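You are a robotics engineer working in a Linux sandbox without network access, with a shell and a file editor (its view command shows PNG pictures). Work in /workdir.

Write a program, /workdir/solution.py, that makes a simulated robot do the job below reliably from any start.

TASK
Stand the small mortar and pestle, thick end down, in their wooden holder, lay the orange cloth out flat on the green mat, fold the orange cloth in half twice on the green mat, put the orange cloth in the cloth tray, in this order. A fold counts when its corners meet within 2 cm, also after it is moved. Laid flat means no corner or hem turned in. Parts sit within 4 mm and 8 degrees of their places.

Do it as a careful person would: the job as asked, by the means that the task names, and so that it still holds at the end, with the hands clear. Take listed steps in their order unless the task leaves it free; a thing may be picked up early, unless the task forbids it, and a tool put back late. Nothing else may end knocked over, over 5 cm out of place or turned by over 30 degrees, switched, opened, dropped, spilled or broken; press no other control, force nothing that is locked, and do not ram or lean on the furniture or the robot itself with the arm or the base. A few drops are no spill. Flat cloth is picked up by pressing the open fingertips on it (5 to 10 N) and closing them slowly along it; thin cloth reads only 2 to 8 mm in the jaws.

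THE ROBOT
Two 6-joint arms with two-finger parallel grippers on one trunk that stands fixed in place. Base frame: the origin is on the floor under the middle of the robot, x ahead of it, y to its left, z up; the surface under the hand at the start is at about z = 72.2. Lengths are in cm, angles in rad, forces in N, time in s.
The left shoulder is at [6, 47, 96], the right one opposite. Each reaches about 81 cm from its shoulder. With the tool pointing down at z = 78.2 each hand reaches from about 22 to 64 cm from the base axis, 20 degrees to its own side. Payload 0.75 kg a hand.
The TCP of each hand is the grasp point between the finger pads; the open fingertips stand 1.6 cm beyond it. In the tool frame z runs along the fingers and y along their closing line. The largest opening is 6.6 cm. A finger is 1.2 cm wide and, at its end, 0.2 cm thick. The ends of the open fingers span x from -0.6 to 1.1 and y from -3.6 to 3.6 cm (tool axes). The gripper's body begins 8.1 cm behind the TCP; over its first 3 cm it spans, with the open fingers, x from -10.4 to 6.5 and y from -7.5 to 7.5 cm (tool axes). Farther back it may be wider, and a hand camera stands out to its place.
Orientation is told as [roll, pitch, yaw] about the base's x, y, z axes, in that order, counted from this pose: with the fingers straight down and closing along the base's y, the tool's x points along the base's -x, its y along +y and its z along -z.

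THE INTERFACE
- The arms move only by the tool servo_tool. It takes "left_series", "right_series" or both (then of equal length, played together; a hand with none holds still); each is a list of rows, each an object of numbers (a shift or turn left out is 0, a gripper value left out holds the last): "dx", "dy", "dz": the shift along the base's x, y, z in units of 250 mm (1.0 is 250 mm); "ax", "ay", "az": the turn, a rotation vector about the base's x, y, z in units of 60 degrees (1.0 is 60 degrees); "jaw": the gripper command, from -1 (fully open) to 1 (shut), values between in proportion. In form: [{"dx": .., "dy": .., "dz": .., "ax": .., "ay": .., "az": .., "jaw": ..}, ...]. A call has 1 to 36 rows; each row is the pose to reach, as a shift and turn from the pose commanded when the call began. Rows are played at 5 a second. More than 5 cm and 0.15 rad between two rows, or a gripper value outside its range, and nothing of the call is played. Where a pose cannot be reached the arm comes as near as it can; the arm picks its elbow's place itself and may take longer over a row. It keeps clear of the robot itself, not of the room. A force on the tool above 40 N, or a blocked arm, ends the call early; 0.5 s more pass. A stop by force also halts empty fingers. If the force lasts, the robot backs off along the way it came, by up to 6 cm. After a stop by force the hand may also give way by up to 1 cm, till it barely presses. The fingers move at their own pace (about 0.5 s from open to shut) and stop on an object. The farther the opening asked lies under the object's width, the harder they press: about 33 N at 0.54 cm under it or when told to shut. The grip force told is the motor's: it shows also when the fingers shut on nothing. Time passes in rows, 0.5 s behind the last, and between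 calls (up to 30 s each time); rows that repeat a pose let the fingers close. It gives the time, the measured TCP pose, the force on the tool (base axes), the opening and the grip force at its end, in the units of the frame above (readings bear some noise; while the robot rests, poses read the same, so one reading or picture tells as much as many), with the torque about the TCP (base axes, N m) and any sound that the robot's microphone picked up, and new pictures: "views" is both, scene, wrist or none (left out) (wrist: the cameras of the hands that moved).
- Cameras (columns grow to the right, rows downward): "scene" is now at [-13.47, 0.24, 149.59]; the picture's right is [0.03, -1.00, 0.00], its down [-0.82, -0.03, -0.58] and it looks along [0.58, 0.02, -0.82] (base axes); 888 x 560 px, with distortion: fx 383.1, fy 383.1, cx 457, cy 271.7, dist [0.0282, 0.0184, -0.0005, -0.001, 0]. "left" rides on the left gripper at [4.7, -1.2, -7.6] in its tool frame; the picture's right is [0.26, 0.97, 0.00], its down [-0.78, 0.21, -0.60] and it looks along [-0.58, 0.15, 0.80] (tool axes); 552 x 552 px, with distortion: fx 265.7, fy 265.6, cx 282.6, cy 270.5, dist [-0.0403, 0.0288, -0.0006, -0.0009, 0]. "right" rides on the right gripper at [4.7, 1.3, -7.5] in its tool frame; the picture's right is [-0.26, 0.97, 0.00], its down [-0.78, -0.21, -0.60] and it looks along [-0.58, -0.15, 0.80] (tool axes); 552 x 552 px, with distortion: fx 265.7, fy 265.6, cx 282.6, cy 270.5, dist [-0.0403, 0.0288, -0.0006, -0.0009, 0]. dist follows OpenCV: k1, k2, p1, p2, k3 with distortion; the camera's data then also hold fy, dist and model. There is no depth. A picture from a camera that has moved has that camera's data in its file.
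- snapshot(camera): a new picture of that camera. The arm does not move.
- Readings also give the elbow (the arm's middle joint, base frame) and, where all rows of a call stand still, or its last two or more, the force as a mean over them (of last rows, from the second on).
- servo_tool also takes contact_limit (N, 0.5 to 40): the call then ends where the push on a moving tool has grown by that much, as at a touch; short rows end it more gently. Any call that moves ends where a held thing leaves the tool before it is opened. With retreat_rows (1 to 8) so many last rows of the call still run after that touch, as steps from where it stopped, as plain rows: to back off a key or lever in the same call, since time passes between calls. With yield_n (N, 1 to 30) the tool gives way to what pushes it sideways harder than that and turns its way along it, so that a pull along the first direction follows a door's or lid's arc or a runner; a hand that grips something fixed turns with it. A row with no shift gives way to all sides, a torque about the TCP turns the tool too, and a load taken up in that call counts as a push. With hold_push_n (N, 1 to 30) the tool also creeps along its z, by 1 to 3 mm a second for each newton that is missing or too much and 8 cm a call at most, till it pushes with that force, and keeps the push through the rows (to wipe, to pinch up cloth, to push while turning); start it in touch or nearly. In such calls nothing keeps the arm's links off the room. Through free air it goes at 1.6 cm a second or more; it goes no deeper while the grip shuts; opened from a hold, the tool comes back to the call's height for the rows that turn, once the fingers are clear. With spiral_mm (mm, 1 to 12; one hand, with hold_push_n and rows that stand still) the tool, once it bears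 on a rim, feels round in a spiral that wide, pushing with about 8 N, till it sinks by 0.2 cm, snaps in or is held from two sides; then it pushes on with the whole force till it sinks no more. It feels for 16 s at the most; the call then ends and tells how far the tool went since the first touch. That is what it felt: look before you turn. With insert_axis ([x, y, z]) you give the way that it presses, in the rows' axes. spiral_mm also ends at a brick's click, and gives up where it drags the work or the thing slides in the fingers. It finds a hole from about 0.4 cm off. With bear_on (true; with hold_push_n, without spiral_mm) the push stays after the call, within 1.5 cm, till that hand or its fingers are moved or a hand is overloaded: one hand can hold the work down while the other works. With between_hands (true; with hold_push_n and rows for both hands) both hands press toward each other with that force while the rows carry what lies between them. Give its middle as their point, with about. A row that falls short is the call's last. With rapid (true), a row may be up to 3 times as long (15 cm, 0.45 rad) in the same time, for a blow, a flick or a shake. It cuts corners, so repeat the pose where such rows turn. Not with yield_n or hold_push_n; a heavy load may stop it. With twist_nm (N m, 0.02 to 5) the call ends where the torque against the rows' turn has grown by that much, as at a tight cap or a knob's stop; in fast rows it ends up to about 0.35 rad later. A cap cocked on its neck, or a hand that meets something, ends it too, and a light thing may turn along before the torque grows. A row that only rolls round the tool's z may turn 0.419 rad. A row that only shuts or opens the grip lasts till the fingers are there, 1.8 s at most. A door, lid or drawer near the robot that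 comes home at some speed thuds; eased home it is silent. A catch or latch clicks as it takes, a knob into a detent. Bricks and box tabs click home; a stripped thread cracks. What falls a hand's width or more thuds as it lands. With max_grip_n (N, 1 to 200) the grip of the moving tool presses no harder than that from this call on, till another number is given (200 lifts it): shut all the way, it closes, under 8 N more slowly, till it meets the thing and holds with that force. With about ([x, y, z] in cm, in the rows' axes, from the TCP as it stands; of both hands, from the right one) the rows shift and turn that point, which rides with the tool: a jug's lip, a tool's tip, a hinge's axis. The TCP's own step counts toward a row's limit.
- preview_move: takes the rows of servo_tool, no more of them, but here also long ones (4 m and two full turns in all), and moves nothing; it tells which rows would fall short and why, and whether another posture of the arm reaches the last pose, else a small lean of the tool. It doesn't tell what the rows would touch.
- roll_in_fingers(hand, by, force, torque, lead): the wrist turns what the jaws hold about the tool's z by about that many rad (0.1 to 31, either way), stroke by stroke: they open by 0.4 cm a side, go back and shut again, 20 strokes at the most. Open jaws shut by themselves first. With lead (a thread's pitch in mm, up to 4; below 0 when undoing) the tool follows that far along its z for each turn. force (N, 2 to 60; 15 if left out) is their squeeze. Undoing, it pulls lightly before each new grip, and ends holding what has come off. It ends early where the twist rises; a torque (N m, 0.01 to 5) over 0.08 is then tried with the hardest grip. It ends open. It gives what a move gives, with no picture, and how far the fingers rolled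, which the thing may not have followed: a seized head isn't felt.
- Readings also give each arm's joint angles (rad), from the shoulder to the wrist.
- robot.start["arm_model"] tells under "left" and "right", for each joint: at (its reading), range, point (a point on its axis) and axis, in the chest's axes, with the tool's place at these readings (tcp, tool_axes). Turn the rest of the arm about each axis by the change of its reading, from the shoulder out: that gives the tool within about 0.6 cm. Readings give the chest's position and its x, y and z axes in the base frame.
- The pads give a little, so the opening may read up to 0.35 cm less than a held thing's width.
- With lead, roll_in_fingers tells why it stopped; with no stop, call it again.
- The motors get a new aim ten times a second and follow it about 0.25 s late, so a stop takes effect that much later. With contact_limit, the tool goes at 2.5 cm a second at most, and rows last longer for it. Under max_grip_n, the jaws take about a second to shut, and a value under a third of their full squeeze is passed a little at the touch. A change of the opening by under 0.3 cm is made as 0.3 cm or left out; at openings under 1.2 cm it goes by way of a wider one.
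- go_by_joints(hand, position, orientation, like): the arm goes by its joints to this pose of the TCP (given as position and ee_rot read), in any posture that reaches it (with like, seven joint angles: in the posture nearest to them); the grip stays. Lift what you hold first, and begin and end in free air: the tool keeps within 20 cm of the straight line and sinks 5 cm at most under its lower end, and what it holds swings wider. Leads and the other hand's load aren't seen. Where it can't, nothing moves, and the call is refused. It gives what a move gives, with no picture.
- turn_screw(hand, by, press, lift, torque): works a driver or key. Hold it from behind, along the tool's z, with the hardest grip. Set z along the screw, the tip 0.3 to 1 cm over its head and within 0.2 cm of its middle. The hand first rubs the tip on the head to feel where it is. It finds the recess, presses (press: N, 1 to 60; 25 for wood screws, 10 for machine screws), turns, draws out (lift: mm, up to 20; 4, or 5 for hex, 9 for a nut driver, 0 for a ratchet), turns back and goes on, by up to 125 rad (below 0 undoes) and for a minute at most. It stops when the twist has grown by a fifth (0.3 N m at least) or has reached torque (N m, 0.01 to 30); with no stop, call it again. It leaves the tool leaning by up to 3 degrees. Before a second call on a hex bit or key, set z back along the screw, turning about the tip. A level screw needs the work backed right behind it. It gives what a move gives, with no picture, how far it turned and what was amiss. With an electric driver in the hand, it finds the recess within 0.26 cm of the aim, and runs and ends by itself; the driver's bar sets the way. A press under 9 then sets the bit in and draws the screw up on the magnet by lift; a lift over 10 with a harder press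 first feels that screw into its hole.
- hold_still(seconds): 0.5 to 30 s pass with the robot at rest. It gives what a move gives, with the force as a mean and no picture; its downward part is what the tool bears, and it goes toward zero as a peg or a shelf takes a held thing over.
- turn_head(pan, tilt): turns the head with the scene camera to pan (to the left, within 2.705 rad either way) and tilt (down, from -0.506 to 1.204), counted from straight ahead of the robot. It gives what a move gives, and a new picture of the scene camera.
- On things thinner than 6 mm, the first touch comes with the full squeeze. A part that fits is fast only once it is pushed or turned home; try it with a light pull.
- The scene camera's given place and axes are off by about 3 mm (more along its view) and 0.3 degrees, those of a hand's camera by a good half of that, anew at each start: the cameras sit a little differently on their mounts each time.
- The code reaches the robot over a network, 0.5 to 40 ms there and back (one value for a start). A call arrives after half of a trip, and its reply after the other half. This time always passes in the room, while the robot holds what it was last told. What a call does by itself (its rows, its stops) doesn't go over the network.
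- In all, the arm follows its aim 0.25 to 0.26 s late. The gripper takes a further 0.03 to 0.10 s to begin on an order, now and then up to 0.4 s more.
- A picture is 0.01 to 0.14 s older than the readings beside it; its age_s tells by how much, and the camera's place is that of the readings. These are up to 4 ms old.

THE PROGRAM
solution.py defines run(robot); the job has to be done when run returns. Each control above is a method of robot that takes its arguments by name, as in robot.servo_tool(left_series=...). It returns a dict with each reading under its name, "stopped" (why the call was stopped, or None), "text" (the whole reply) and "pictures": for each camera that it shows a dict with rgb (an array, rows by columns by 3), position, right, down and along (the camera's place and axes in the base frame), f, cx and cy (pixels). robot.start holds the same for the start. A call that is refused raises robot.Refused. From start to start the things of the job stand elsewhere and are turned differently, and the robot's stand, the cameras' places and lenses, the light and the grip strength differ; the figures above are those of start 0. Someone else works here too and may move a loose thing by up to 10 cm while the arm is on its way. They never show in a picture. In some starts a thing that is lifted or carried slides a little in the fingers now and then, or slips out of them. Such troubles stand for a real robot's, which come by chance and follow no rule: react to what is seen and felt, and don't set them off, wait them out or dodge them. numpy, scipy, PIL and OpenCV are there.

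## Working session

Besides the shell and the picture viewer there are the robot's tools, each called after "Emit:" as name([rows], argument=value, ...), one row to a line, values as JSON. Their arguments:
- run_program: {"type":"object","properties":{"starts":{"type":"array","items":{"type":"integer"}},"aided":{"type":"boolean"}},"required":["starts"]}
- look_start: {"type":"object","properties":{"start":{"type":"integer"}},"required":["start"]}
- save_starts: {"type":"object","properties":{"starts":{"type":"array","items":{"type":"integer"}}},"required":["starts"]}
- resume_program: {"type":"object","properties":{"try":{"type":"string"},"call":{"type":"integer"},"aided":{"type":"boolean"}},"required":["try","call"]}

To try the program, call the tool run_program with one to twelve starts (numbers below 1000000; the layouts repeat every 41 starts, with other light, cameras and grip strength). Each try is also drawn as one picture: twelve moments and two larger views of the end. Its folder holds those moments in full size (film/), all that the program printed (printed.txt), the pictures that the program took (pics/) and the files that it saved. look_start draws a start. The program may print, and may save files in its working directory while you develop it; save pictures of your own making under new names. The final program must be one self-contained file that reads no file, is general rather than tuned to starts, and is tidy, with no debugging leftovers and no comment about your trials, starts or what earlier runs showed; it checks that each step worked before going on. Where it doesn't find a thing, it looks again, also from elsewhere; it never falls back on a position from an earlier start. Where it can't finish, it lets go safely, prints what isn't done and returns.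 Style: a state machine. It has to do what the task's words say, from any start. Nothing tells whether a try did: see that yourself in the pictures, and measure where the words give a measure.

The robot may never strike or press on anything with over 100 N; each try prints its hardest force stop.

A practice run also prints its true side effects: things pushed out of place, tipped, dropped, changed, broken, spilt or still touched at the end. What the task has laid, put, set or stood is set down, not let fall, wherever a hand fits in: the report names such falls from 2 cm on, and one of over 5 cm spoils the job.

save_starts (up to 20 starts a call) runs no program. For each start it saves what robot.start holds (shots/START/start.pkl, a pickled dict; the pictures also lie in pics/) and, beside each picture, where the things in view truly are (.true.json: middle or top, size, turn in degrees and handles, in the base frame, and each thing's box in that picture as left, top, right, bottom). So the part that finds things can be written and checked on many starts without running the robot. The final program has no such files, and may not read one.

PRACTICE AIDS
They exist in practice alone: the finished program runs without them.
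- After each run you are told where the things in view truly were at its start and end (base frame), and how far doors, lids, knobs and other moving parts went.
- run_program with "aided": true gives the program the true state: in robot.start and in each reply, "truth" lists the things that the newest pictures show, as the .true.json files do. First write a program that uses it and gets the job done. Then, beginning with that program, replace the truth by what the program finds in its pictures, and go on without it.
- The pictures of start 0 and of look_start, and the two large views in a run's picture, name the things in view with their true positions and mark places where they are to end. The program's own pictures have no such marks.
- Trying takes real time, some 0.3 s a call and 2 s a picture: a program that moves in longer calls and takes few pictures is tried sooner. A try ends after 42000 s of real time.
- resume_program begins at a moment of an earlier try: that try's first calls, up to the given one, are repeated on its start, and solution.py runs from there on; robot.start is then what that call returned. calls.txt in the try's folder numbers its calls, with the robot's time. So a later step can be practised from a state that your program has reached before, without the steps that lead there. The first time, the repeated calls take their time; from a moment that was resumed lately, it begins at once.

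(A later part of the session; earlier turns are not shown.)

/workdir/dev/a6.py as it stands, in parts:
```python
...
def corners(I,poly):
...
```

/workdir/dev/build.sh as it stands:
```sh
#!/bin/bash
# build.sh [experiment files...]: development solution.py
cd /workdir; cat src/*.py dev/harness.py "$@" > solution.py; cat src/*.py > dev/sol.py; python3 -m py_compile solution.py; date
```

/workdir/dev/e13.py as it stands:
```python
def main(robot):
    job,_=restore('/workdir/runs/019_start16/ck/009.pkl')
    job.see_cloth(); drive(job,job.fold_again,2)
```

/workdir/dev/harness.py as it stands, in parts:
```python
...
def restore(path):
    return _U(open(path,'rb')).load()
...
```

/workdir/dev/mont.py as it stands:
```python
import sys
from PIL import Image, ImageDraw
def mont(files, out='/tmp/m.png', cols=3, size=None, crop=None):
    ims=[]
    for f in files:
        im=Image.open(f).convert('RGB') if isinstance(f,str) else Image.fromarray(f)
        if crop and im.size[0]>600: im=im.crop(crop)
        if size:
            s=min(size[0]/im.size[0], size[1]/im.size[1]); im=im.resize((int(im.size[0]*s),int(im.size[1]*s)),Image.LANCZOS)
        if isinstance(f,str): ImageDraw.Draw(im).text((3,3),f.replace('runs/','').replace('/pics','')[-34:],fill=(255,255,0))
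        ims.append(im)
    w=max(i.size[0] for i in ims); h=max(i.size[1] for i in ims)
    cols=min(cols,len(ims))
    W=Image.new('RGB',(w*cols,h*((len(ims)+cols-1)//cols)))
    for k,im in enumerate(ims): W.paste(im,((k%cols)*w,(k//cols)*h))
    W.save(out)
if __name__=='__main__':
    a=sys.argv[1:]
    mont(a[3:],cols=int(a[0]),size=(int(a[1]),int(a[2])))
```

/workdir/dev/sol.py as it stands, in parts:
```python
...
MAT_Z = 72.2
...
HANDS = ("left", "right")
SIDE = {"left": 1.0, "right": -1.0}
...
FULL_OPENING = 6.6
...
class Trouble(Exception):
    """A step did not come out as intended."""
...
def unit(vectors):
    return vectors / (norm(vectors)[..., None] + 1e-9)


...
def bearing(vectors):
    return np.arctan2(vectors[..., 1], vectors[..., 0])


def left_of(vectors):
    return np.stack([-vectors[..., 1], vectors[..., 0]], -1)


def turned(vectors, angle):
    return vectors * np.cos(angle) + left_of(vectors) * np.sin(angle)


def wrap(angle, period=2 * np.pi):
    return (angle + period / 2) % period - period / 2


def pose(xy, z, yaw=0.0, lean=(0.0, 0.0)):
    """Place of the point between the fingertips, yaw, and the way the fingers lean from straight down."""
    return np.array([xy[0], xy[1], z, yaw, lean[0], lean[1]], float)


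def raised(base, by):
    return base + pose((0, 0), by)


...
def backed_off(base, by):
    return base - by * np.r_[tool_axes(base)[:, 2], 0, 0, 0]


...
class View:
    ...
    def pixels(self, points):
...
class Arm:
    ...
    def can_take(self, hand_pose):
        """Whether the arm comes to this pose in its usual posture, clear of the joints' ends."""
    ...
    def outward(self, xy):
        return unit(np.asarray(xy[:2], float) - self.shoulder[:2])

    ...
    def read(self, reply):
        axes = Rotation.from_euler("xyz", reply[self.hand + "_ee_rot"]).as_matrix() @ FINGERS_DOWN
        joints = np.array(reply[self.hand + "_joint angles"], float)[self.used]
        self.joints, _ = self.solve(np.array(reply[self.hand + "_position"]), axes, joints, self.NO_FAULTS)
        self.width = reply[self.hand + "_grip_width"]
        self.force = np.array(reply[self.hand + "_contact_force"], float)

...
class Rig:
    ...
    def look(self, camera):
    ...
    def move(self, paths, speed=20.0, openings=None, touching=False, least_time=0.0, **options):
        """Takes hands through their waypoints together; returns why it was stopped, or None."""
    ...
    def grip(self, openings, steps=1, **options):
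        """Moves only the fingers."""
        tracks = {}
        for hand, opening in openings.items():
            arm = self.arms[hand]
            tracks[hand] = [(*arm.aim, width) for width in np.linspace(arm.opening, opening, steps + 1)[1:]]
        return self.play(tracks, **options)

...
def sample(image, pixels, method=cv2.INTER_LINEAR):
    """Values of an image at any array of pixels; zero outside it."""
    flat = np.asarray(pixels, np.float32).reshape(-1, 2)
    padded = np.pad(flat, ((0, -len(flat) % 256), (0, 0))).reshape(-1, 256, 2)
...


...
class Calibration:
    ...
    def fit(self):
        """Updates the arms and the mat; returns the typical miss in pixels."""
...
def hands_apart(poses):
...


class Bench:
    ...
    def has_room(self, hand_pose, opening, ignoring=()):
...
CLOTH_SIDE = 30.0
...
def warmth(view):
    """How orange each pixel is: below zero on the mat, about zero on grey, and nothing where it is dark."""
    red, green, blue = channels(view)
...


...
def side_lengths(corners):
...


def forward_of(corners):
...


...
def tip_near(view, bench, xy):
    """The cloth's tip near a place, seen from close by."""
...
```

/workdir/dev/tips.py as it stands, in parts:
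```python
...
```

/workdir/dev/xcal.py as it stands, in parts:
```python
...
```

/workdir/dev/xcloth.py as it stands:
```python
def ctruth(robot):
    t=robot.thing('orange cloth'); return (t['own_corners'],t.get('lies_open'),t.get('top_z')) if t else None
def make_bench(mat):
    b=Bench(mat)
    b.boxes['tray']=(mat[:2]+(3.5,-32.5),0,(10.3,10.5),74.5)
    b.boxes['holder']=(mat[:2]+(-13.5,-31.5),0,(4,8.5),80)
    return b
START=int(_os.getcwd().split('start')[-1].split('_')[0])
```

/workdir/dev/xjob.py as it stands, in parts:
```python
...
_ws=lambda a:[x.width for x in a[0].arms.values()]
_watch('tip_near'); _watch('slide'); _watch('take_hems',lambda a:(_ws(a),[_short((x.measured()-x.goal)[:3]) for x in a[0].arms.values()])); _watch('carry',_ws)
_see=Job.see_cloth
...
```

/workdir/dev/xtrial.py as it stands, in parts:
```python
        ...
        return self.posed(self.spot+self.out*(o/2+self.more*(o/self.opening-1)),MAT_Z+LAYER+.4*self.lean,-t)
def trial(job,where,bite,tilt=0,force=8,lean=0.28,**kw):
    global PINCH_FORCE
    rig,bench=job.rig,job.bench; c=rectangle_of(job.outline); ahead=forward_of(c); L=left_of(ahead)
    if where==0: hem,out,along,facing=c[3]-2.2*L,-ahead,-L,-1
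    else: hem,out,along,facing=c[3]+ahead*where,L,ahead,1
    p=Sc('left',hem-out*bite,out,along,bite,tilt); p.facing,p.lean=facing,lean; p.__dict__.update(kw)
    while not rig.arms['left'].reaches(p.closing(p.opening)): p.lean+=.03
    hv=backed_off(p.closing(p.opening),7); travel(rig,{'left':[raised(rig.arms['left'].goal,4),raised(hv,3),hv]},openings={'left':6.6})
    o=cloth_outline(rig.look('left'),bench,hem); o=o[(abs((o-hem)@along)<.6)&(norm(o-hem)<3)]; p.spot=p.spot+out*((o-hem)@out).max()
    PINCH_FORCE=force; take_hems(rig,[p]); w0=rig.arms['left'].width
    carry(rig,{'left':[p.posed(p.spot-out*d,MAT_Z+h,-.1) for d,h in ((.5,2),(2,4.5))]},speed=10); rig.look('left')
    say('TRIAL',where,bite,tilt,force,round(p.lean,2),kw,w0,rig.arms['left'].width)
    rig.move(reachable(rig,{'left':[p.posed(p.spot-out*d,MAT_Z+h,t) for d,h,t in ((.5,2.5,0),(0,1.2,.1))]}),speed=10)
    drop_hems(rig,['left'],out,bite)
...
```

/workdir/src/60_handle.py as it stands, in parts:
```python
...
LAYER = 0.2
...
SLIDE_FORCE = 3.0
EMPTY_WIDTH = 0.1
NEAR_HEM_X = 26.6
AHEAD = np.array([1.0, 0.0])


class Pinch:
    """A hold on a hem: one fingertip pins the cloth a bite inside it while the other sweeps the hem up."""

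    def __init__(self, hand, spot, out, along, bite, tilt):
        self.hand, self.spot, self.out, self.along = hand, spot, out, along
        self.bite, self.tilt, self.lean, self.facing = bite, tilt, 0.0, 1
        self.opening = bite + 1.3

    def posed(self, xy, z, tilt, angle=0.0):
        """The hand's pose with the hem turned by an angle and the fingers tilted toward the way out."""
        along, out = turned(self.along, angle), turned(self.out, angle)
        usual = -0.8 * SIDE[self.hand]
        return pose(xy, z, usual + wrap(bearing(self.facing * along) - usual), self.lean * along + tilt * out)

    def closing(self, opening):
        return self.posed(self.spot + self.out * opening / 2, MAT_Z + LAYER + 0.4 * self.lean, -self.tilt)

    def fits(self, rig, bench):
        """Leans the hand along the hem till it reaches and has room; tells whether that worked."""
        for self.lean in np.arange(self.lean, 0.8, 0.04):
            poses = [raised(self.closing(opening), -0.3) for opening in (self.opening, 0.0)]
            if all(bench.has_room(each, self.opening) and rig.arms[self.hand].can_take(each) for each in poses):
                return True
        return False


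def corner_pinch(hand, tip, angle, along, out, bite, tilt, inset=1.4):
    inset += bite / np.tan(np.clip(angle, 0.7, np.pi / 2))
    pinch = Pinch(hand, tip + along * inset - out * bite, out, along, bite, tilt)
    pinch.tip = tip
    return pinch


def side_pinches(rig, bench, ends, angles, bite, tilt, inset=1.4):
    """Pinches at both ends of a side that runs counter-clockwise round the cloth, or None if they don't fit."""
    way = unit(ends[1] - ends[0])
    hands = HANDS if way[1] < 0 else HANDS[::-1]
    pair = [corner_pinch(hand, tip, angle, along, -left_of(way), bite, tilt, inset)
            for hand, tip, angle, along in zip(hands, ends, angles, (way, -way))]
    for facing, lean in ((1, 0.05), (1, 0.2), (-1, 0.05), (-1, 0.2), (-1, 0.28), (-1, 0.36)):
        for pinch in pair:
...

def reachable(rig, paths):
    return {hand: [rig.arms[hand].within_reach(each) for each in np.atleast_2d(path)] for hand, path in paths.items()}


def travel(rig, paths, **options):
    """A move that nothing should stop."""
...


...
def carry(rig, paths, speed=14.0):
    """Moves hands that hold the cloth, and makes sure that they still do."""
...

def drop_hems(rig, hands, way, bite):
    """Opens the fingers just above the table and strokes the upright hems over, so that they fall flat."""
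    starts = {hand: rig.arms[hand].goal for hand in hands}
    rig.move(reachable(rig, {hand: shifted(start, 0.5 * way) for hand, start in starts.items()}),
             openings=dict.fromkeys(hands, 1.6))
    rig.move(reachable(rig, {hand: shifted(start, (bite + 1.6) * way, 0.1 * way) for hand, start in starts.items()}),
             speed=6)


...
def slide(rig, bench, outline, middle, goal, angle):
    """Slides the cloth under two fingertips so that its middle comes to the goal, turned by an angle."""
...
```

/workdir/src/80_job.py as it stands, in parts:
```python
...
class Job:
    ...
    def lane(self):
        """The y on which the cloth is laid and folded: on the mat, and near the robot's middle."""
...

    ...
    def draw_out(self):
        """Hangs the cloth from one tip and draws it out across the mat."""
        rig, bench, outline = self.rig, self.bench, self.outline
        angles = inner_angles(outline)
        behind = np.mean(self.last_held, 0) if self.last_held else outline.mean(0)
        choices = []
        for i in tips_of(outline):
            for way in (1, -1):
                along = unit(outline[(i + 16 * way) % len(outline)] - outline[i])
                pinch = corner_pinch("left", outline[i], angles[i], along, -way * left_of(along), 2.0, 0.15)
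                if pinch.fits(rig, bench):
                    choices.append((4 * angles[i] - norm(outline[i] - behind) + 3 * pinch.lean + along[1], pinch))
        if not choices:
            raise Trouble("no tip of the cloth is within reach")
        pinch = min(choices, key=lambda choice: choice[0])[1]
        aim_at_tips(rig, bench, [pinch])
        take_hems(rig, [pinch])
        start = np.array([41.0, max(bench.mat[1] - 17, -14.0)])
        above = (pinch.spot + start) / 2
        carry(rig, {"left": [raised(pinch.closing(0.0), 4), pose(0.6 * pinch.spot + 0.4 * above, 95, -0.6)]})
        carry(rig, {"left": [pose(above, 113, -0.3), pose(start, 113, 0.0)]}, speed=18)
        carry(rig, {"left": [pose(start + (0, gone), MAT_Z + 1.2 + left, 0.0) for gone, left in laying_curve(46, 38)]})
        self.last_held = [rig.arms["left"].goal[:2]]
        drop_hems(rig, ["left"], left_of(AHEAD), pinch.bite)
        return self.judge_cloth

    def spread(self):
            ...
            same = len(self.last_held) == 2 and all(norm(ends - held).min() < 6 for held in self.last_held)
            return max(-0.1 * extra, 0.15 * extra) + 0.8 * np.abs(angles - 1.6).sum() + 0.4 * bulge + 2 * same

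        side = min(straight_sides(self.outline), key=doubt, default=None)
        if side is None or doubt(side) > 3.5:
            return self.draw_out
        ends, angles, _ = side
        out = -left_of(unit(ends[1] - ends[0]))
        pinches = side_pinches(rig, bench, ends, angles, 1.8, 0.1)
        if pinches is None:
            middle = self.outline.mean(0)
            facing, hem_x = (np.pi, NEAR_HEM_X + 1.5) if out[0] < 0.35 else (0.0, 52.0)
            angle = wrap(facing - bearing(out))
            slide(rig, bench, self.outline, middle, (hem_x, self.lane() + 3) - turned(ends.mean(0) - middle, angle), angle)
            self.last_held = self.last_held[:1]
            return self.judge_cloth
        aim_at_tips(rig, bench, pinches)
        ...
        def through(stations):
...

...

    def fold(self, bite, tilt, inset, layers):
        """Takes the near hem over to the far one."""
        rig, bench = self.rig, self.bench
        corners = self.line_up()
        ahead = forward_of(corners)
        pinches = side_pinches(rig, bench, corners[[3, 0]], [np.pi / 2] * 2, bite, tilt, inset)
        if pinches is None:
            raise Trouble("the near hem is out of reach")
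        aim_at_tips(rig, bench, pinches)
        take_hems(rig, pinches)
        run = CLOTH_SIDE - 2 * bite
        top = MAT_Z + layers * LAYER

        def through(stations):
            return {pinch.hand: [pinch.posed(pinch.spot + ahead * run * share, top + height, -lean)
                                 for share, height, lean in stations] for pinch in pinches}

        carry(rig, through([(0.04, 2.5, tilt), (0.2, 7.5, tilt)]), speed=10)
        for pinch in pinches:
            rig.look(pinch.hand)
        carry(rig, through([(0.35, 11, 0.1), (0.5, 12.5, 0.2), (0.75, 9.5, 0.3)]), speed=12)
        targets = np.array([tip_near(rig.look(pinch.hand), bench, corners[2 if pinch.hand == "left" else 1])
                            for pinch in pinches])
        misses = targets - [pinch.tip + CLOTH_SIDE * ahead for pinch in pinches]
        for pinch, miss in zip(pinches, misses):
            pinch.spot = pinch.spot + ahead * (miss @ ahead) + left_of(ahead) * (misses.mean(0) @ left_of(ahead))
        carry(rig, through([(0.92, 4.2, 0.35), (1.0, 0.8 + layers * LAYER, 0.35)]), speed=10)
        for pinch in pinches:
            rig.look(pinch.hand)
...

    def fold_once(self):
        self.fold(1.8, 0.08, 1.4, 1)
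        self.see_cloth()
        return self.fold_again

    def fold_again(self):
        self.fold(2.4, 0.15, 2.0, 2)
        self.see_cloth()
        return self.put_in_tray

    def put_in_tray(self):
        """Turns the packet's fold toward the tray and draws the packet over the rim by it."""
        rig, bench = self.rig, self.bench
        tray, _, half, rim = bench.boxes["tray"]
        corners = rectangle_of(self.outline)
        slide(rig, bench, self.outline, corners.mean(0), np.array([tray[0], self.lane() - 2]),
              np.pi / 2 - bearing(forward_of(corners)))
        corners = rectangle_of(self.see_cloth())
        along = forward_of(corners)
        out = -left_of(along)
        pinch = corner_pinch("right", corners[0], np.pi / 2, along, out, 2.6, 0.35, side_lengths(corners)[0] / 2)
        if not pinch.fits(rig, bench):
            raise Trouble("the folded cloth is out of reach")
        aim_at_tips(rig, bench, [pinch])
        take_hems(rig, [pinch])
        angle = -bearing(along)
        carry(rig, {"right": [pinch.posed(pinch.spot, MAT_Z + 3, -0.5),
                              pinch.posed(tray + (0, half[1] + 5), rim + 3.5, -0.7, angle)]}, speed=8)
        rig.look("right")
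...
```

View /tmp/m.png

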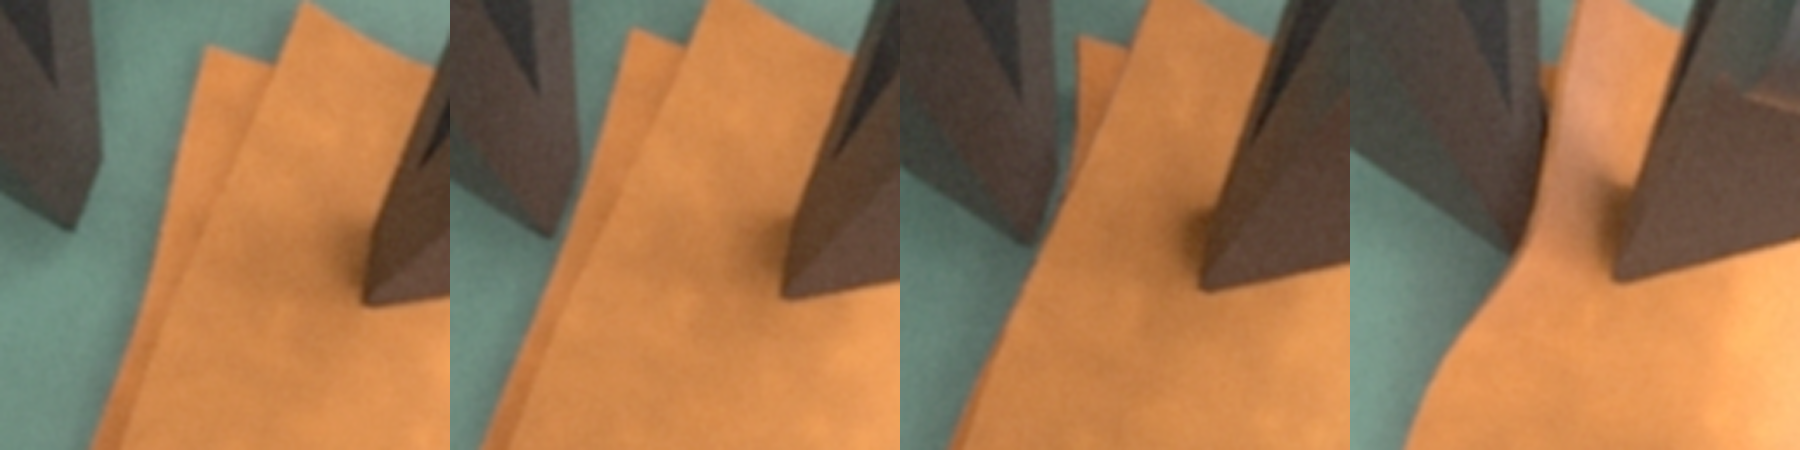

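```bash
cd /workdir; echo "RUN=int(_os.path.basename(_os.getcwd())[:3])" >> dev/xcloth.py; sed -i 's/def trial(job,where,bite,tilt=0,force=8,lean=0.28,/def trial(job,where,bite,tilt=0,force=8,lean=0.28,inset=2.2,back=True,/; s/c\[3\]-2.2\*L/c[3]-inset*L/; s/^    rig.move(reachable(rig,{.left.:\[p.posed/    if not back: return\n&/; s/,kw,w0,rig.arms\[.left.\].width)/,kw,w0,rig.arms["left"].width,ctruth(SPY)[0][:2])/' dev/xtrial.py
cat > dev/e16.py <<'E'
def main(robot):
    global take_hems
    job,_=restore('/workdir/runs/019_start16/ck/009.pkl')
    still,kw=[(0,dict(bite=2.6,force=5,tmax=.2)),(1,dict(bite=3.0,tilt=.1,force=5,inset=3.4,opening=4)),(1,dict(bite=2.8,tilt=.1,force=5,lean=0.03,opening=3.8)),(1,dict(bite=3.6,tilt=.08,force=5,opening=4.4))][RUN-27]
    if still: take_hems=take_still
    trial(job,0,back=False,**kw)
E
dev/build.sh dev/xcal.py dev/xcloth.py dev/xjob.py dev/xtrial.py dev/e16.py
```

```text
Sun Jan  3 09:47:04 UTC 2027
```

Emit:
resume_program(try="019_start16", call=91, aided=true)

```text
start 16: the program ran to its end; ended at 173 s after 7 calls; force stops 0; side effects: mc cloth is still touched; picture: runs/027_start16/film.png
truly, at the start (base frame, cm): small cream mortar middle [24.8, 31.3, 73.7], turned -21.0 degrees; small cream pestle middle [26.2, 41.0, 75.5], turned 66.0 degrees; orange cloth middle [40.8, 33.9, 74.3], its own corners [[47.3, 31.9, 72.1], [40.1, 25.5, 72.1], [39.6, 29.5, 78.6], [41.8, 47.0, 72.2]], 22% lying open; green mat top [36.5, -2.0, 72.2], turned -90.0 degrees; cloth tray top [40.0, -34.5, 72.4], turned -90.0 degrees
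truly, at the end (base frame, cm): small cream mortar middle [24.8, 31.3, 73.7], turned -21.0 degrees; small cream pestle middle [26.2, 41.0, 75.5], turned 66.0 degrees; orange cloth middle [42.8, 1.7, 72.9], its own corners [[31.0, 7.5, 77.3], [31.0, 8.9, 77.4], [57.4, 9.9, 72.5], [57.2, 9.8, 72.1]], 47% lying open; green mat top [36.5, -2.0, 72.2], turned -90.0 degrees; cloth tray top [40.0, -34.5, 72.4], turned -90.0 degrees; wooden mortar holder middle [23.0, -33.5, 73.7], turned -90.0 degrees; cloth tray middle [40.0, -34.5, 73.2], turned -90.0 degrees; leaflet middle [71.1, 1.0, 85.3], turned 90.0 degrees
```

Emit:
resume_program(try="019_start16", call=91, aided=true)

```text
start 16: the program ran to its end; ended at 179 s after 7 calls; force stops 0; side effects: mc cloth is still touched; picture: runs/028_start16/film.png
truly, at the start (base frame, cm): small cream mortar middle [24.8, 31.3, 73.7], turned -21.0 degrees; small cream pestle middle [26.2, 41.0, 75.5], turned 66.0 degrees; orange cloth middle [40.8, 33.9, 74.3], its own corners [[47.3, 31.9, 72.1], [40.1, 25.5, 72.1], [39.6, 29.5, 78.6], [41.8, 47.0, 72.2]], 22% lying open; green mat top [36.5, -2.0, 72.2], turned -90.0 degrees; cloth tray top [40.0, -34.5, 72.4], turned -90.0 degrees
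truly, at the end (base frame, cm): small cream mortar middle [24.8, 31.3, 73.7], turned -21.0 degrees; small cream pestle middle [26.2, 41.0, 75.5], turned 66.0 degrees; orange cloth middle [42.4, 1.6, 72.8], its own corners [[29.6, 8.2, 77.4], [30.0, 8.8, 77.5], [57.4, 9.8, 72.4], [57.3, 9.7, 72.1]], 48% lying open; green mat top [36.5, -2.0, 72.2], turned -90.0 degrees; cloth tray top [40.0, -34.5, 72.4], turned -90.0 degrees; wooden mortar holder middle [23.0, -33.5, 73.7], turned -90.0 degrees; cloth tray middle [40.0, -34.5, 73.2], turned -90.0 degrees; leaflet middle [71.1, 1.0, 85.3], turned 90.0 degrees
```

Emit:
resume_program(try="019_start16", call=91, aided=true)

```text
start 16: the program ran to its end; ended at 174 s after 7 calls; force stops 0; side effects: mc cloth is still touched; picture: runs/029_start16/film.png
truly, at the start (base frame, cm): small cream mortar middle [24.8, 31.3, 73.7], turned -21.0 degrees; small cream pestle middle [26.2, 41.0, 75.5], turned 66.0 degrees; orange cloth middle [40.8, 33.9, 74.3], its own corners [[47.3, 31.9, 72.1], [40.1, 25.5, 72.1], [39.6, 29.5, 78.6], [41.8, 47.0, 72.2]], 22% lying open; green mat top [36.5, -2.0, 72.2], turned -90.0 degrees; cloth tray top [40.0, -34.5, 72.4], turned -90.0 degrees
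truly, at the end (base frame, cm): small cream mortar middle [24.8, 31.3, 73.7], turned -21.0 degrees; small cream pestle middle [26.2, 41.0, 75.5], turned 66.0 degrees; orange cloth middle [42.7, 1.6, 72.8], its own corners [[29.6, 8.0, 76.4], [29.8, 8.3, 78.1], [57.8, 9.7, 72.3], [57.6, 9.6, 72.1]], 49% lying open; green mat top [36.5, -2.0, 72.2], turned -90.0 degrees; cloth tray top [40.0, -34.5, 72.4], turned -90.0 degrees; wooden mortar holder middle [23.0, -33.5, 73.7], turned -90.0 degrees; cloth tray middle [40.0, -34.5, 73.2], turned -90.0 degrees; leaflet middle [71.1, 1.0, 85.3], turned 90.0 degrees
```

Emit:
resume_program(try="019_start16", call=91, aided=true)

```text
start 16: the program ran to its end; ended at 179 s after 7 calls; force stops 0; side effects: mc cloth is still touched; picture: runs/030_start16/film.png
truly, at the start (base frame, cm): small cream mortar middle [24.8, 31.3, 73.7], turned -21.0 degrees; small cream pestle middle [26.2, 41.0, 75.5], turned 66.0 degrees; orange cloth middle [40.8, 33.9, 74.3], its own corners [[47.3, 31.9, 72.1], [40.1, 25.5, 72.1], [39.6, 29.5, 78.6], [41.8, 47.0, 72.2]], 22% lying open; green mat top [36.5, -2.0, 72.2], turned -90.0 degrees; cloth tray top [40.0, -34.5, 72.4], turned -90.0 degrees
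truly, at the end (base frame, cm): small cream mortar middle [24.8, 31.3, 73.7], turned -21.0 degrees; small cream pestle middle [26.2, 41.0, 75.5], turned 66.0 degrees; orange cloth middle [41.7, 2.1, 72.8], its own corners [[29.8, 7.9, 75.8], [29.7, 5.7, 78.5], [56.6, 10.3, 72.4], [56.5, 10.3, 72.3]], 48% lying open; green mat top [36.5, -2.0, 72.2], turned -90.0 degrees; cloth tray top [40.0, -34.5, 72.4], turned -90.0 degrees; wooden mortar holder middle [23.0, -33.5, 73.7], turned -90.0 degrees; cloth tray middle [40.0, -34.5, 73.2], turned -90.0 degrees; leaflet middle [71.1, 1.0, 85.3], turned 90.0 degrees
```

```bash
cd /workdir; for r in 027 028 029 030; do dev/lg "$r*" 'TRIAL|STOP|Err'; done; python3 dev/tips.py 4 330 150 '027*:00[5-9]*' '028*:00[5-9]*' '029*:00[5-9]*' '030*:00[5-9]*'
```

```text
== 027_start16
[7 t=173 r=30] TRIAL 0 2.6 0 5 0.28 {'tmax': 0.2} 0.23 0.23 [[31.0, 7.5, 77.3], [31.0, 8.9, 77.4]]
== 028_start16
[7 t=179 r=53] TRIAL 0 3.0 0.1 5 0.28 {'opening': 4} 0.29 0.26 [[29.6, 8.2, 77.4], [30.0, 8.8, 77.5]]
== 029_start16
[7 t=174 r=24] TRIAL 0 2.8 0.1 5 0.03 {'opening': 3.8} 0.78 0.31 [[29.6, 8.0, 76.4], [29.8, 8.3, 78.1]]
== 030_start16
[7 t=179 r=51] TRIAL 0 3.6 0.08 5 0.28 {'opening': 4.4} 0.34 0.34 [[29.8, 7.9, 75.8], [29.7, 5.7, 78.5]]
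```

View /tmp/m.png

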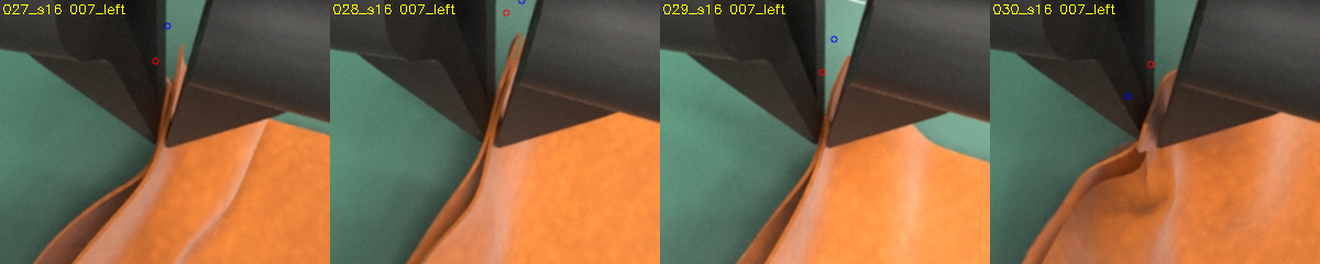

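```bash
cd /workdir
python3 - <<'E'
p='src/60_handle.py'; s=open(p).read()
old=s[s.index("class Pinch:"):s.index("def reachable")]
new='''class Pinch:
    """A hold on a hem by a tip: one fingertip pins the cloth a bite inside it while the other sweeps the hem up."""

    def __init__(self, hand, tip, along, out, layers, bite, inset):
        self.hand, self.tip, self.along, self.out = hand, tip, along, out
        self.layers, self.bite = layers, bite
        self.spot = tip + along * inset - out * bite
        self.opening = bite + 1.3
        self.lean, self.facing = 0.0, 1

    def posed(self, xy, z, tilt, angle=0.0):
        """The hand's pose with the hem turned by an angle and the fingers tilted toward the way out."""
        along, out = turned(self.along, angle), turned(self.out, angle)
        usual = -0.8 * SIDE[self.hand]
        return pose(xy, z, usual + wrap(bearing(self.facing * along) - usual), self.lean * along + tilt * out)

    def closing(self, opening):
        """The pose in which one fingertip is on the table and the other on the pressed cloth."""
        tilt = (0.05 + 0.1 * self.layers) / max(opening, 1.25)
        return self.posed(self.spot + self.out * opening / 2, MAT_Z + LAYER + 0.4 * self.lean, -tilt)

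    def fits(self, rig, bench):
        """Leans the hand along the hem till it reaches and has room; tells whether that worked."""
        for self.lean in np.arange(self.lean, 0.8, 0.04):
            poses = [raised(self.closing(opening), -0.3) for opening in (self.opening, 0.0)]
            if all(bench.has_room(each, self.opening) and rig.arms[self.hand].can_take(each) for each in poses):
                return True
        return False


def inset_at(angle, bite, inset=1.4):
    """How far from a tip of this angle the inner fingertip is still on the cloth."""
    return inset + bite / np.tan(np.clip(angle, 0.7, np.pi / 2))


def side_pinches(rig, bench, ends, layers, bite, insets):
    """Pinches at both ends of a side that runs counter-clockwise round the cloth, or None if they don't fit."""
    way = unit(ends[1] - ends[0])
    hands = HANDS if way[1] < 0 else HANDS[::-1]
    pair = [Pinch(hand, tip, along, -left_of(way), layers, bite, inset)
            for hand, tip, along, inset in zip(hands, ends, (way, -way), insets)]
    for facing, lean in ((1, 0.05), (1, 0.2), (-1, 0.05), (-1, 0.2), (-1, 0.26), (-1, 0.32), (-1, 0.38)):
        for pinch in pair:
            pinch.facing, pinch.lean = facing, lean
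        if abs(way[1]) > 0.6 and all(pinch.fits(rig, bench) for pinch in pair) \\
                and hands_apart([pinch.closing(0.0) for pinch in pair]):
            return pair
    return None


'''
s=s.replace(old,new)
s=s.replace('''def drop_hems(''','''def left_behind(view, pinch, hand_pose):
    """Whether cloth still lies where a lifted hem has been."""
    steps = np.mgrid[1.5:4:0.2, -2:2:0.2].reshape(2, -1).T
    places = hand_pose[:2] + steps @ [pinch.out, pinch.along]
    seen = sample(warmth(view), view.pixels(np.column_stack([places, [MAT_Z] * len(places)])))
    return np.sum(seen > 0.3) > 0.4 * np.sum(seen > -0.99) + 10


def drop_hems(''')
s+='''def twirl(rig, middle, goal, angle):
    """Slides the folded cloth to the goal under the right hand's open fingertips, and turns it there."""
    arm = rig.arms["right"]
    yaw, z = bearing(arm.outward(middle)), MAT_Z + 3 * LAYER
    path = reachable(rig, {"right": [pose(middle, z, yaw), pose(goal, z, yaw + 0.2 * angle), pose(goal, z, yaw + angle)]})
    start, spread = path["right"][0], {"right": FULL_OPENING}
    travel(rig, {"right": [backed_off(start, 10), raised(start, 3)]}, openings=spread)
    rig.move({"right": start}, speed=6, touching=True)
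    rig.grip(spread, steps=2, hold_push_n=SLIDE_FORCE)
    rig.move(path, speed=8, touching=True, hold_push_n=SLIDE_FORCE)


'''
open(p,'w').write(s)
p='src/80_job.py'; s=open(p).read()
s=s.replace('corner_pinch("left", outline[i], angles[i], along, -way * left_of(along), 2.0, 0.15)','Pinch("left", outline[i], along, -way * left_of(along), 2, 2.0, inset_at(angles[i], 2.0))')
s=s.replace("side_pinches(rig, bench, ends, angles, 1.8, 0.1)","side_pinches(rig, bench, ends, 1.5, 1.8, inset_at(angles, 1.8))")
s=s.replace("def fold(self, bite, tilt, inset, layers):","def fold(self, layers, bite, inset):").replace("corners[[3, 0]], [np.pi / 2] * 2, bite, tilt, inset)","corners[[3, 0]], layers, bite, [inset] * 2)")
s=s.replace("""through([(0.04, 2.5, tilt), (0.2, 7.5, tilt)]), speed=10)
        for pinch in pinches:
            rig.look(pinch.hand)
""","""through([(0.03, 2.2, 0.15), (0.13, 5.5, 0.1)]), speed=10)
        if any([left_behind(rig.look(pinch.hand), pinch, rig.arms[pinch.hand].goal) for pinch in pinches]):
            carry(rig, through([(0.04, 2.5, 0.0), (0.0, 0.8, -0.2)]), speed=10)
            drop_hems(rig, HANDS, -ahead, bite)
            raise Trouble("a layer of the cloth stayed behind")
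""")
s=s.replace("self.fold(1.8, 0.08, 1.4, 1)","self.fold(1, 1.8, 1.4)").replace("self.fold(2.4, 0.15, 2.0, 2)","self.fold(2, 2.6, 2.2)")
s=s.replace("""        slide(rig, bench, self.outline, corners.mean(0), np.array([tray[0], self.lane() - 2]),
              np.pi / 2 - bearing(forward_of(corners)))
""","""        twirl(rig, corners.mean(0), np.array([min(tray[0], 41.0), min(-1.0, tray[1] + half[1] + 14)]),
              np.pi / 2 - bearing(forward_of(corners)))
""").replace('corner_pinch("right", corners[0], np.pi / 2, along, out, 2.6, 0.35, side_lengths(corners)[0] / 2)','Pinch("right", corners[0], along, out, 4, 2.6, side_lengths(corners)[0] / 2)')
open(p,'w').write(s)
E
sed -i "s/_watch('tip_near');/_watch('tip_near'); _watch('left_behind'); _watch('twirl');/; s/_watch('carry',_ws)/_watch('carry',lambda a:(_ws(a),ctruth(SPY)[0]))/" dev/xjob.py
dev/build.sh dev/xcal.py dev/xcloth.py dev/xjob.py dev/e13.py
```

```text
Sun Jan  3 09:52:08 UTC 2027
```

Emit:
resume_program(try="019_start16", call=91, aided=true)

```text
start 16: the program ran to its end; ended at 189 s after 17 calls; force stops 0; side effects: none; picture: runs/031_start16/film.png
truly, at the start (base frame, cm): small cream mortar middle [24.8, 31.3, 73.7], turned -21.0 degrees; small cream pestle middle [26.2, 41.0, 75.5], turned 66.0 degrees; orange cloth middle [40.8, 33.9, 74.3], its own corners [[47.3, 31.9, 72.1], [40.1, 25.5, 72.1], [39.6, 29.5, 78.6], [41.8, 47.0, 72.2]], 22% lying open; green mat top [36.5, -2.0, 72.2], turned -90.0 degrees; cloth tray top [40.0, -34.5, 72.4], turned -90.0 degrees
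truly, at the end (base frame, cm): small cream mortar middle [24.8, 31.3, 73.7], turned -21.0 degrees; small cream pestle middle [26.2, 41.0, 75.5], turned 66.0 degrees; orange cloth middle [42.6, 1.5, 72.4], its own corners [[27.0, 7.9, 73.1], [27.6, 8.9, 73.0], [57.7, 9.5, 72.3], [57.5, 9.4, 72.1]], 50% lying open; green mat top [36.5, -2.0, 72.2], turned -90.0 degrees; cloth tray top [40.0, -34.5, 72.4], turned -90.0 degrees; wooden mortar holder middle [23.0, -33.5, 73.7], turned -90.0 degrees; cloth tray middle [40.0, -34.5, 73.2], turned -90.0 degrees
```

```bash
cd /workdir; dev/lg '031*' . 260; python3 dev/vw.py 6 300 '031*:*' 
```

```text
== 031_start16
[1 t=161 r=1] LOOK 500 [[32.03, 16.06, 31.28, 15.81], [-1.21, -0.61, -0.29, -0.59]] [[26.6, 8.0, 72.5], [27.6, 9.0, 72.5], [57.8, 9.6, 72.3], [57.6, 9.6, 72.1]], 0.5, 73.8
[1 t=161 r=1] checkpoint fold_again
[3 t=166 r=5] tip_near [27.39, 7.8] -> [27.47, 7.49] 
[4 t=166 r=5] tip_near [27.93, -8.0] -> [27.99, -7.0] 
[7 t=177 r=46] take_hems ['P', 'l', [30.15, 5.38], [-1.0, -0.03], 0.32, 'P', 'r', [30.52, -4.71], [-1.0, -0.03], 0.32] -> None [0.34, 0.39], [[0.04, -1.02, 0.09], [0.2, 1.14, 0.12]]
[8 t=178 r=54] carry -> None [0.31, 0.18], [[32.4, 7.6, 78.6], [32.6, 8.4, 78.6], [57.7, 9.5, 72.3], [57.5, 9.4, 72.1]]
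[9 t=178 r=54] left_behind 'P', 'l', [30.15, 5.38], [-1.0, -0.03], 0.32 [33.37, 5.47, 78.1, 1.6, 0.11, -0.32] -> False 
[10 t=178 r=55] left_behind 'P', 'r', [30.52, -4.71], [-1.0, -0.03], 0.32 [33.74, -4.61, 78.1, -1.54, 0.09, 0.32] -> True 
[11 t=180 r=62] carry -> None [0.31, 0.18], [[29.8, 7.3, 74.8], [29.9, 8.1, 74.7], [57.7, 9.5, 72.3], [57.5, 9.4, 72.1]]
[13 t=183 r=71] TROUBLE a layer of the cloth stayed behind
[15 t=184 r=74] checkpoint judge_cloth
[17 t=189 r=80] LOOK 491 [[30.78, 15.89, 30.95, 16.16], [-0.8, -0.4, -0.3, -0.99]] [[27.0, 7.9, 73.1], [27.6, 8.9, 73.0], [57.7, 9.5, 72.3], [57.5, 9.4, 72.1]], 0.5, 73.6
[17 t=189 r=80] end
```

View /tmp/m.png

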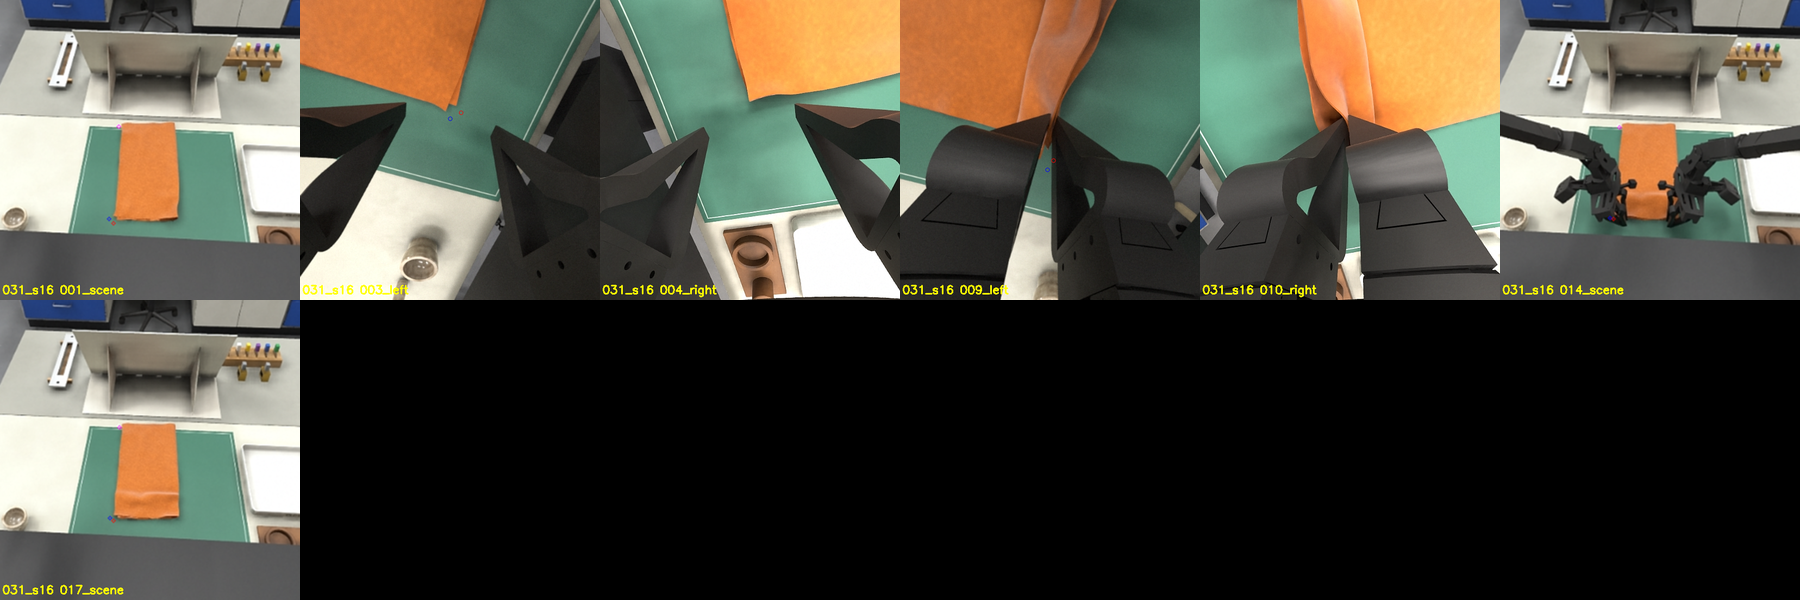

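```bash
cd /workdir; python3 - <<'E'
p='src/80_job.py'; s=open(p).read()
old=s[s.index("        run = CLOTH_SIDE - 2 * bite"):s.index("    def fold_once")]
new='''        run = CLOTH_SIDE - 2 * bite - DRAG_BACK
        top = MAT_Z + layers * LAYER

        def through(stations):
            return {pinch.hand: [pinch.posed(pinch.spot + ahead * run * share, top + height, -lean)
                                 for share, height, lean in stations] for pinch in pinches}

        carry(rig, through([(0.0, 2.0, 0.1), (0.0, 5.5, 0.05), (0.17, 9.5, 0.05)]), speed=10)
        if layers > 1 and left_behind(rig.look("left"), pinches[0], rig.arms["left"].goal):
            carry(rig, through([(0.04, 5.0, 0.0), (-DRAG_BACK / run, 0.8, -0.2)]), speed=10)
            drop_hems(rig, HANDS, -ahead, bite)
            raise Trouble("a layer of the cloth stayed behind")
        carry(rig, through([(0.32, 11.5, 0.1), (0.48, 12.3, 0.2), (0.73, 9.8, 0.3)]), speed=12)
        targets = np.array([tip_near(rig.look(pinch.hand), bench, corner - DRAG_BACK * ahead)
                            for pinch, corner in zip(pinches, corners[[2, 1]])])
        misses = targets - [pinch.tip + (CLOTH_SIDE - DRAG_BACK) * ahead for pinch in pinches]
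        aside = (misses[0] if layers > 1 else misses.mean(0)) @ left_of(ahead)
        for pinch, miss in zip(pinches, misses):
            pinch.spot = pinch.spot + ahead * (miss @ ahead) + left_of(ahead) * aside
        carry(rig, through([(0.92, 4.2, 0.35), (1.0, 0.8 + layers * LAYER, 0.35)]), speed=10)
        for pinch in pinches:
            rig.look(pinch.hand)
        drop_hems(rig, HANDS, ahead, bite)

'''
s=s.replace(old,new)
open(p,'w').write(s)
p='src/60_handle.py'; s=open(p).read()
s=s.replace("NEAR_HEM_X = 26.6\n","NEAR_HEM_X = 26.6\nDRAG_BACK = 1.5\n")
open(p,'w').write(s)
E
dev/build.sh dev/xcal.py dev/xcloth.py dev/xjob.py dev/e13.py
```

```text
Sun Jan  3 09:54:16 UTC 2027
```

Emit:
resume_program(try="019_start16", call=91, aided=true)

```text
start 16: the program ran to its end; ended at 224 s after 41 calls; force stops 1, the hardest at 47 N; side effects: none; picture: runs/032_start16/film.png
truly, at the start (base frame, cm): small cream mortar middle [24.8, 31.3, 73.7], turned -21.0 degrees; small cream pestle middle [26.2, 41.0, 75.5], turned 66.0 degrees; orange cloth middle [40.8, 33.9, 74.3], its own corners [[47.3, 31.9, 72.1], [40.1, 25.5, 72.1], [39.6, 29.5, 78.6], [41.8, 47.0, 72.2]], 22% lying open; green mat top [36.5, -2.0, 72.2], turned -90.0 degrees; cloth tray top [40.0, -34.5, 72.4], turned -90.0 degrees
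truly, at the end (base frame, cm): small cream mortar middle [24.8, 31.3, 73.7], turned -21.0 degrees; small cream pestle middle [26.2, 41.0, 75.5], turned 66.0 degrees; orange cloth middle [40.4, -35.3, 72.8], its own corners [[32.9, -28.6, 73.5], [33.8, -26.3, 72.8], [34.2, -26.9, 72.7], [34.2, -26.8, 72.5]], 27% lying open; green mat top [36.5, -2.0, 72.2], turned -90.0 degrees; cloth tray top [40.0, -34.5, 72.4], turned -90.0 degrees; wooden mortar holder middle [23.0, -33.5, 73.7], turned -90.0 degrees; cloth tray middle [40.0, -34.5, 73.2], turned -90.0 degrees
```

```bash
cd /workdir; dev/lg '032*' . 260; python3 dev/vw.py 6 300 '032*:009*' '032*:0[1-9]*' 
```

```text
== 032_start16
[1 t=161 r=1] LOOK 500 [[32.03, 16.06, 31.28, 15.81], [-1.21, -0.61, -0.29, -0.59]] [[26.6, 8.0, 72.5], [27.6, 9.0, 72.5], [57.8, 9.6, 72.3], [57.6, 9.6, 72.1]], 0.5, 73.8
[1 t=161 r=1] checkpoint fold_again
[3 t=166 r=5] tip_near [27.39, 7.8] -> [27.53, 7.5] 
[4 t=166 r=5] tip_near [27.93, -8.0] -> [28.01, -6.98] 
[7 t=170 r=13] STOPPED stopped in row 7 right hand: the force on the tool passed its limit at 47 N the readings are from after the stop; the commanded pose is now the measured one
[8 t=171 r=18] take_hems ['P', 'l', [30.2, 5.39], [-1.0, -0.03], 0.32, 'P', 'r', [30.53, -4.69], [-1.0, -0.03], 0.32] -> None [0.57, 0.44], [[-1.65, -0.6, 0.26], [-2.12, 0.67, 0.22]]
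[9 t=174 r=26] carry -> None [0.26, 0.21], [[32.5, 7.7, 82.3], [33.4, 8.3, 84.2], [57.1, 9.0, 72.5], [57.1, 8.9, 72.2]]
[10 t=174 r=27] left_behind 'P', 'l', [30.2, 5.39], [-1.0, -0.03], 0.32 [34.16, 5.51, 82.1, 1.6, 0.06, -0.32] -> False 
[11 t=176 r=34] carry -> None [0.26, 0.21], [[45.4, 8.2, 82.3], [45.6, 8.9, 84.2], [57.1, 9.0, 72.5], [57.1, 8.9, 72.2]]
[12 t=176 r=35] tip_near [57.15, 8.79] -> [58.54, 8.41] 
[13 t=176 r=35] tip_near [58.44, -7.21] -> [58.52, -7.65] 
[14 t=178 r=45] carry -> None [0.26, 0.21], [[54.0, 8.4, 73.5], [54.4, 9.2, 75.6], [57.3, 8.9, 72.4], [57.3, 8.8, 72.3]]
[20 t=186 r=62] LOOK 260 [[16.07, 15.94, 16.01, 16.45], [-0.53, -0.63, -0.31, -0.52]] [[59.3, 8.0, 72.9], [59.7, 9.3, 72.1], [57.7, 8.8, 72.3], [57.7, 8.7, 72.1]], 0.28, 74.1
[20 t=186 r=62] checkpoint put_in_tray
[24 t=198 r=94] twirl [52.22, 0.53] [40.68, -10.76] 1.59 -> None 
[26 t=203 r=103] LOOK 266 [[15.97, 16.32, 16.18, 16.76], [-0.59, -0.09, -0.52, -0.42]] [[35.7, -0.6, 73.2], [35.0, 0.1, 72.3], [35.1, -2.0, 72.4], [35.2, -1.9, 72.3]], 0.27, 74.3
[28 t=206 r=105] tip_near [32.47, -16.74] -> [32.38, -16.57] 
[31 t=212 r=128] take_hems ['P', 'r', [40.74, -15.79], [-0.22, -0.98], 0.0] -> None [1.56, 0.83], [[0.24, -0.16, 0.51], [0.08, -0.31, 0.12]]
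[32 t=214 r=138] carry -> None [1.56, 0.36], [[33.3, -8.2, 73.2], [33.8, -6.2, 72.6], [34.0, -7.5, 72.4], [34.1, -7.4, 72.3]]
[34 t=217 r=153] carry -> None [1.56, 0.36], [[32.9, -26.7, 73.4], [33.8, -24.4, 72.8], [34.2, -25.0, 72.7], [34.2, -24.9, 72.5]]
[36 t=219 r=162] carry -> None [1.56, 0.39], [[32.9, -28.6, 73.5], [33.8, -26.3, 72.8], [34.2, -26.9, 72.7], [34.2, -26.8, 72.5]]
[41 t=224 r=175] LOOK 267 [[15.85, 15.62, 16.96, 17.35], [-0.94, 0.13, -0.59, -0.87]] [[32.9, -28.6, 73.5], [33.8, -26.3, 72.8], [34.2, -26.9, 72.7], [34.2, -26.8, 72.5]], 0.27, 74.5
[41 t=224 r=175] end
```

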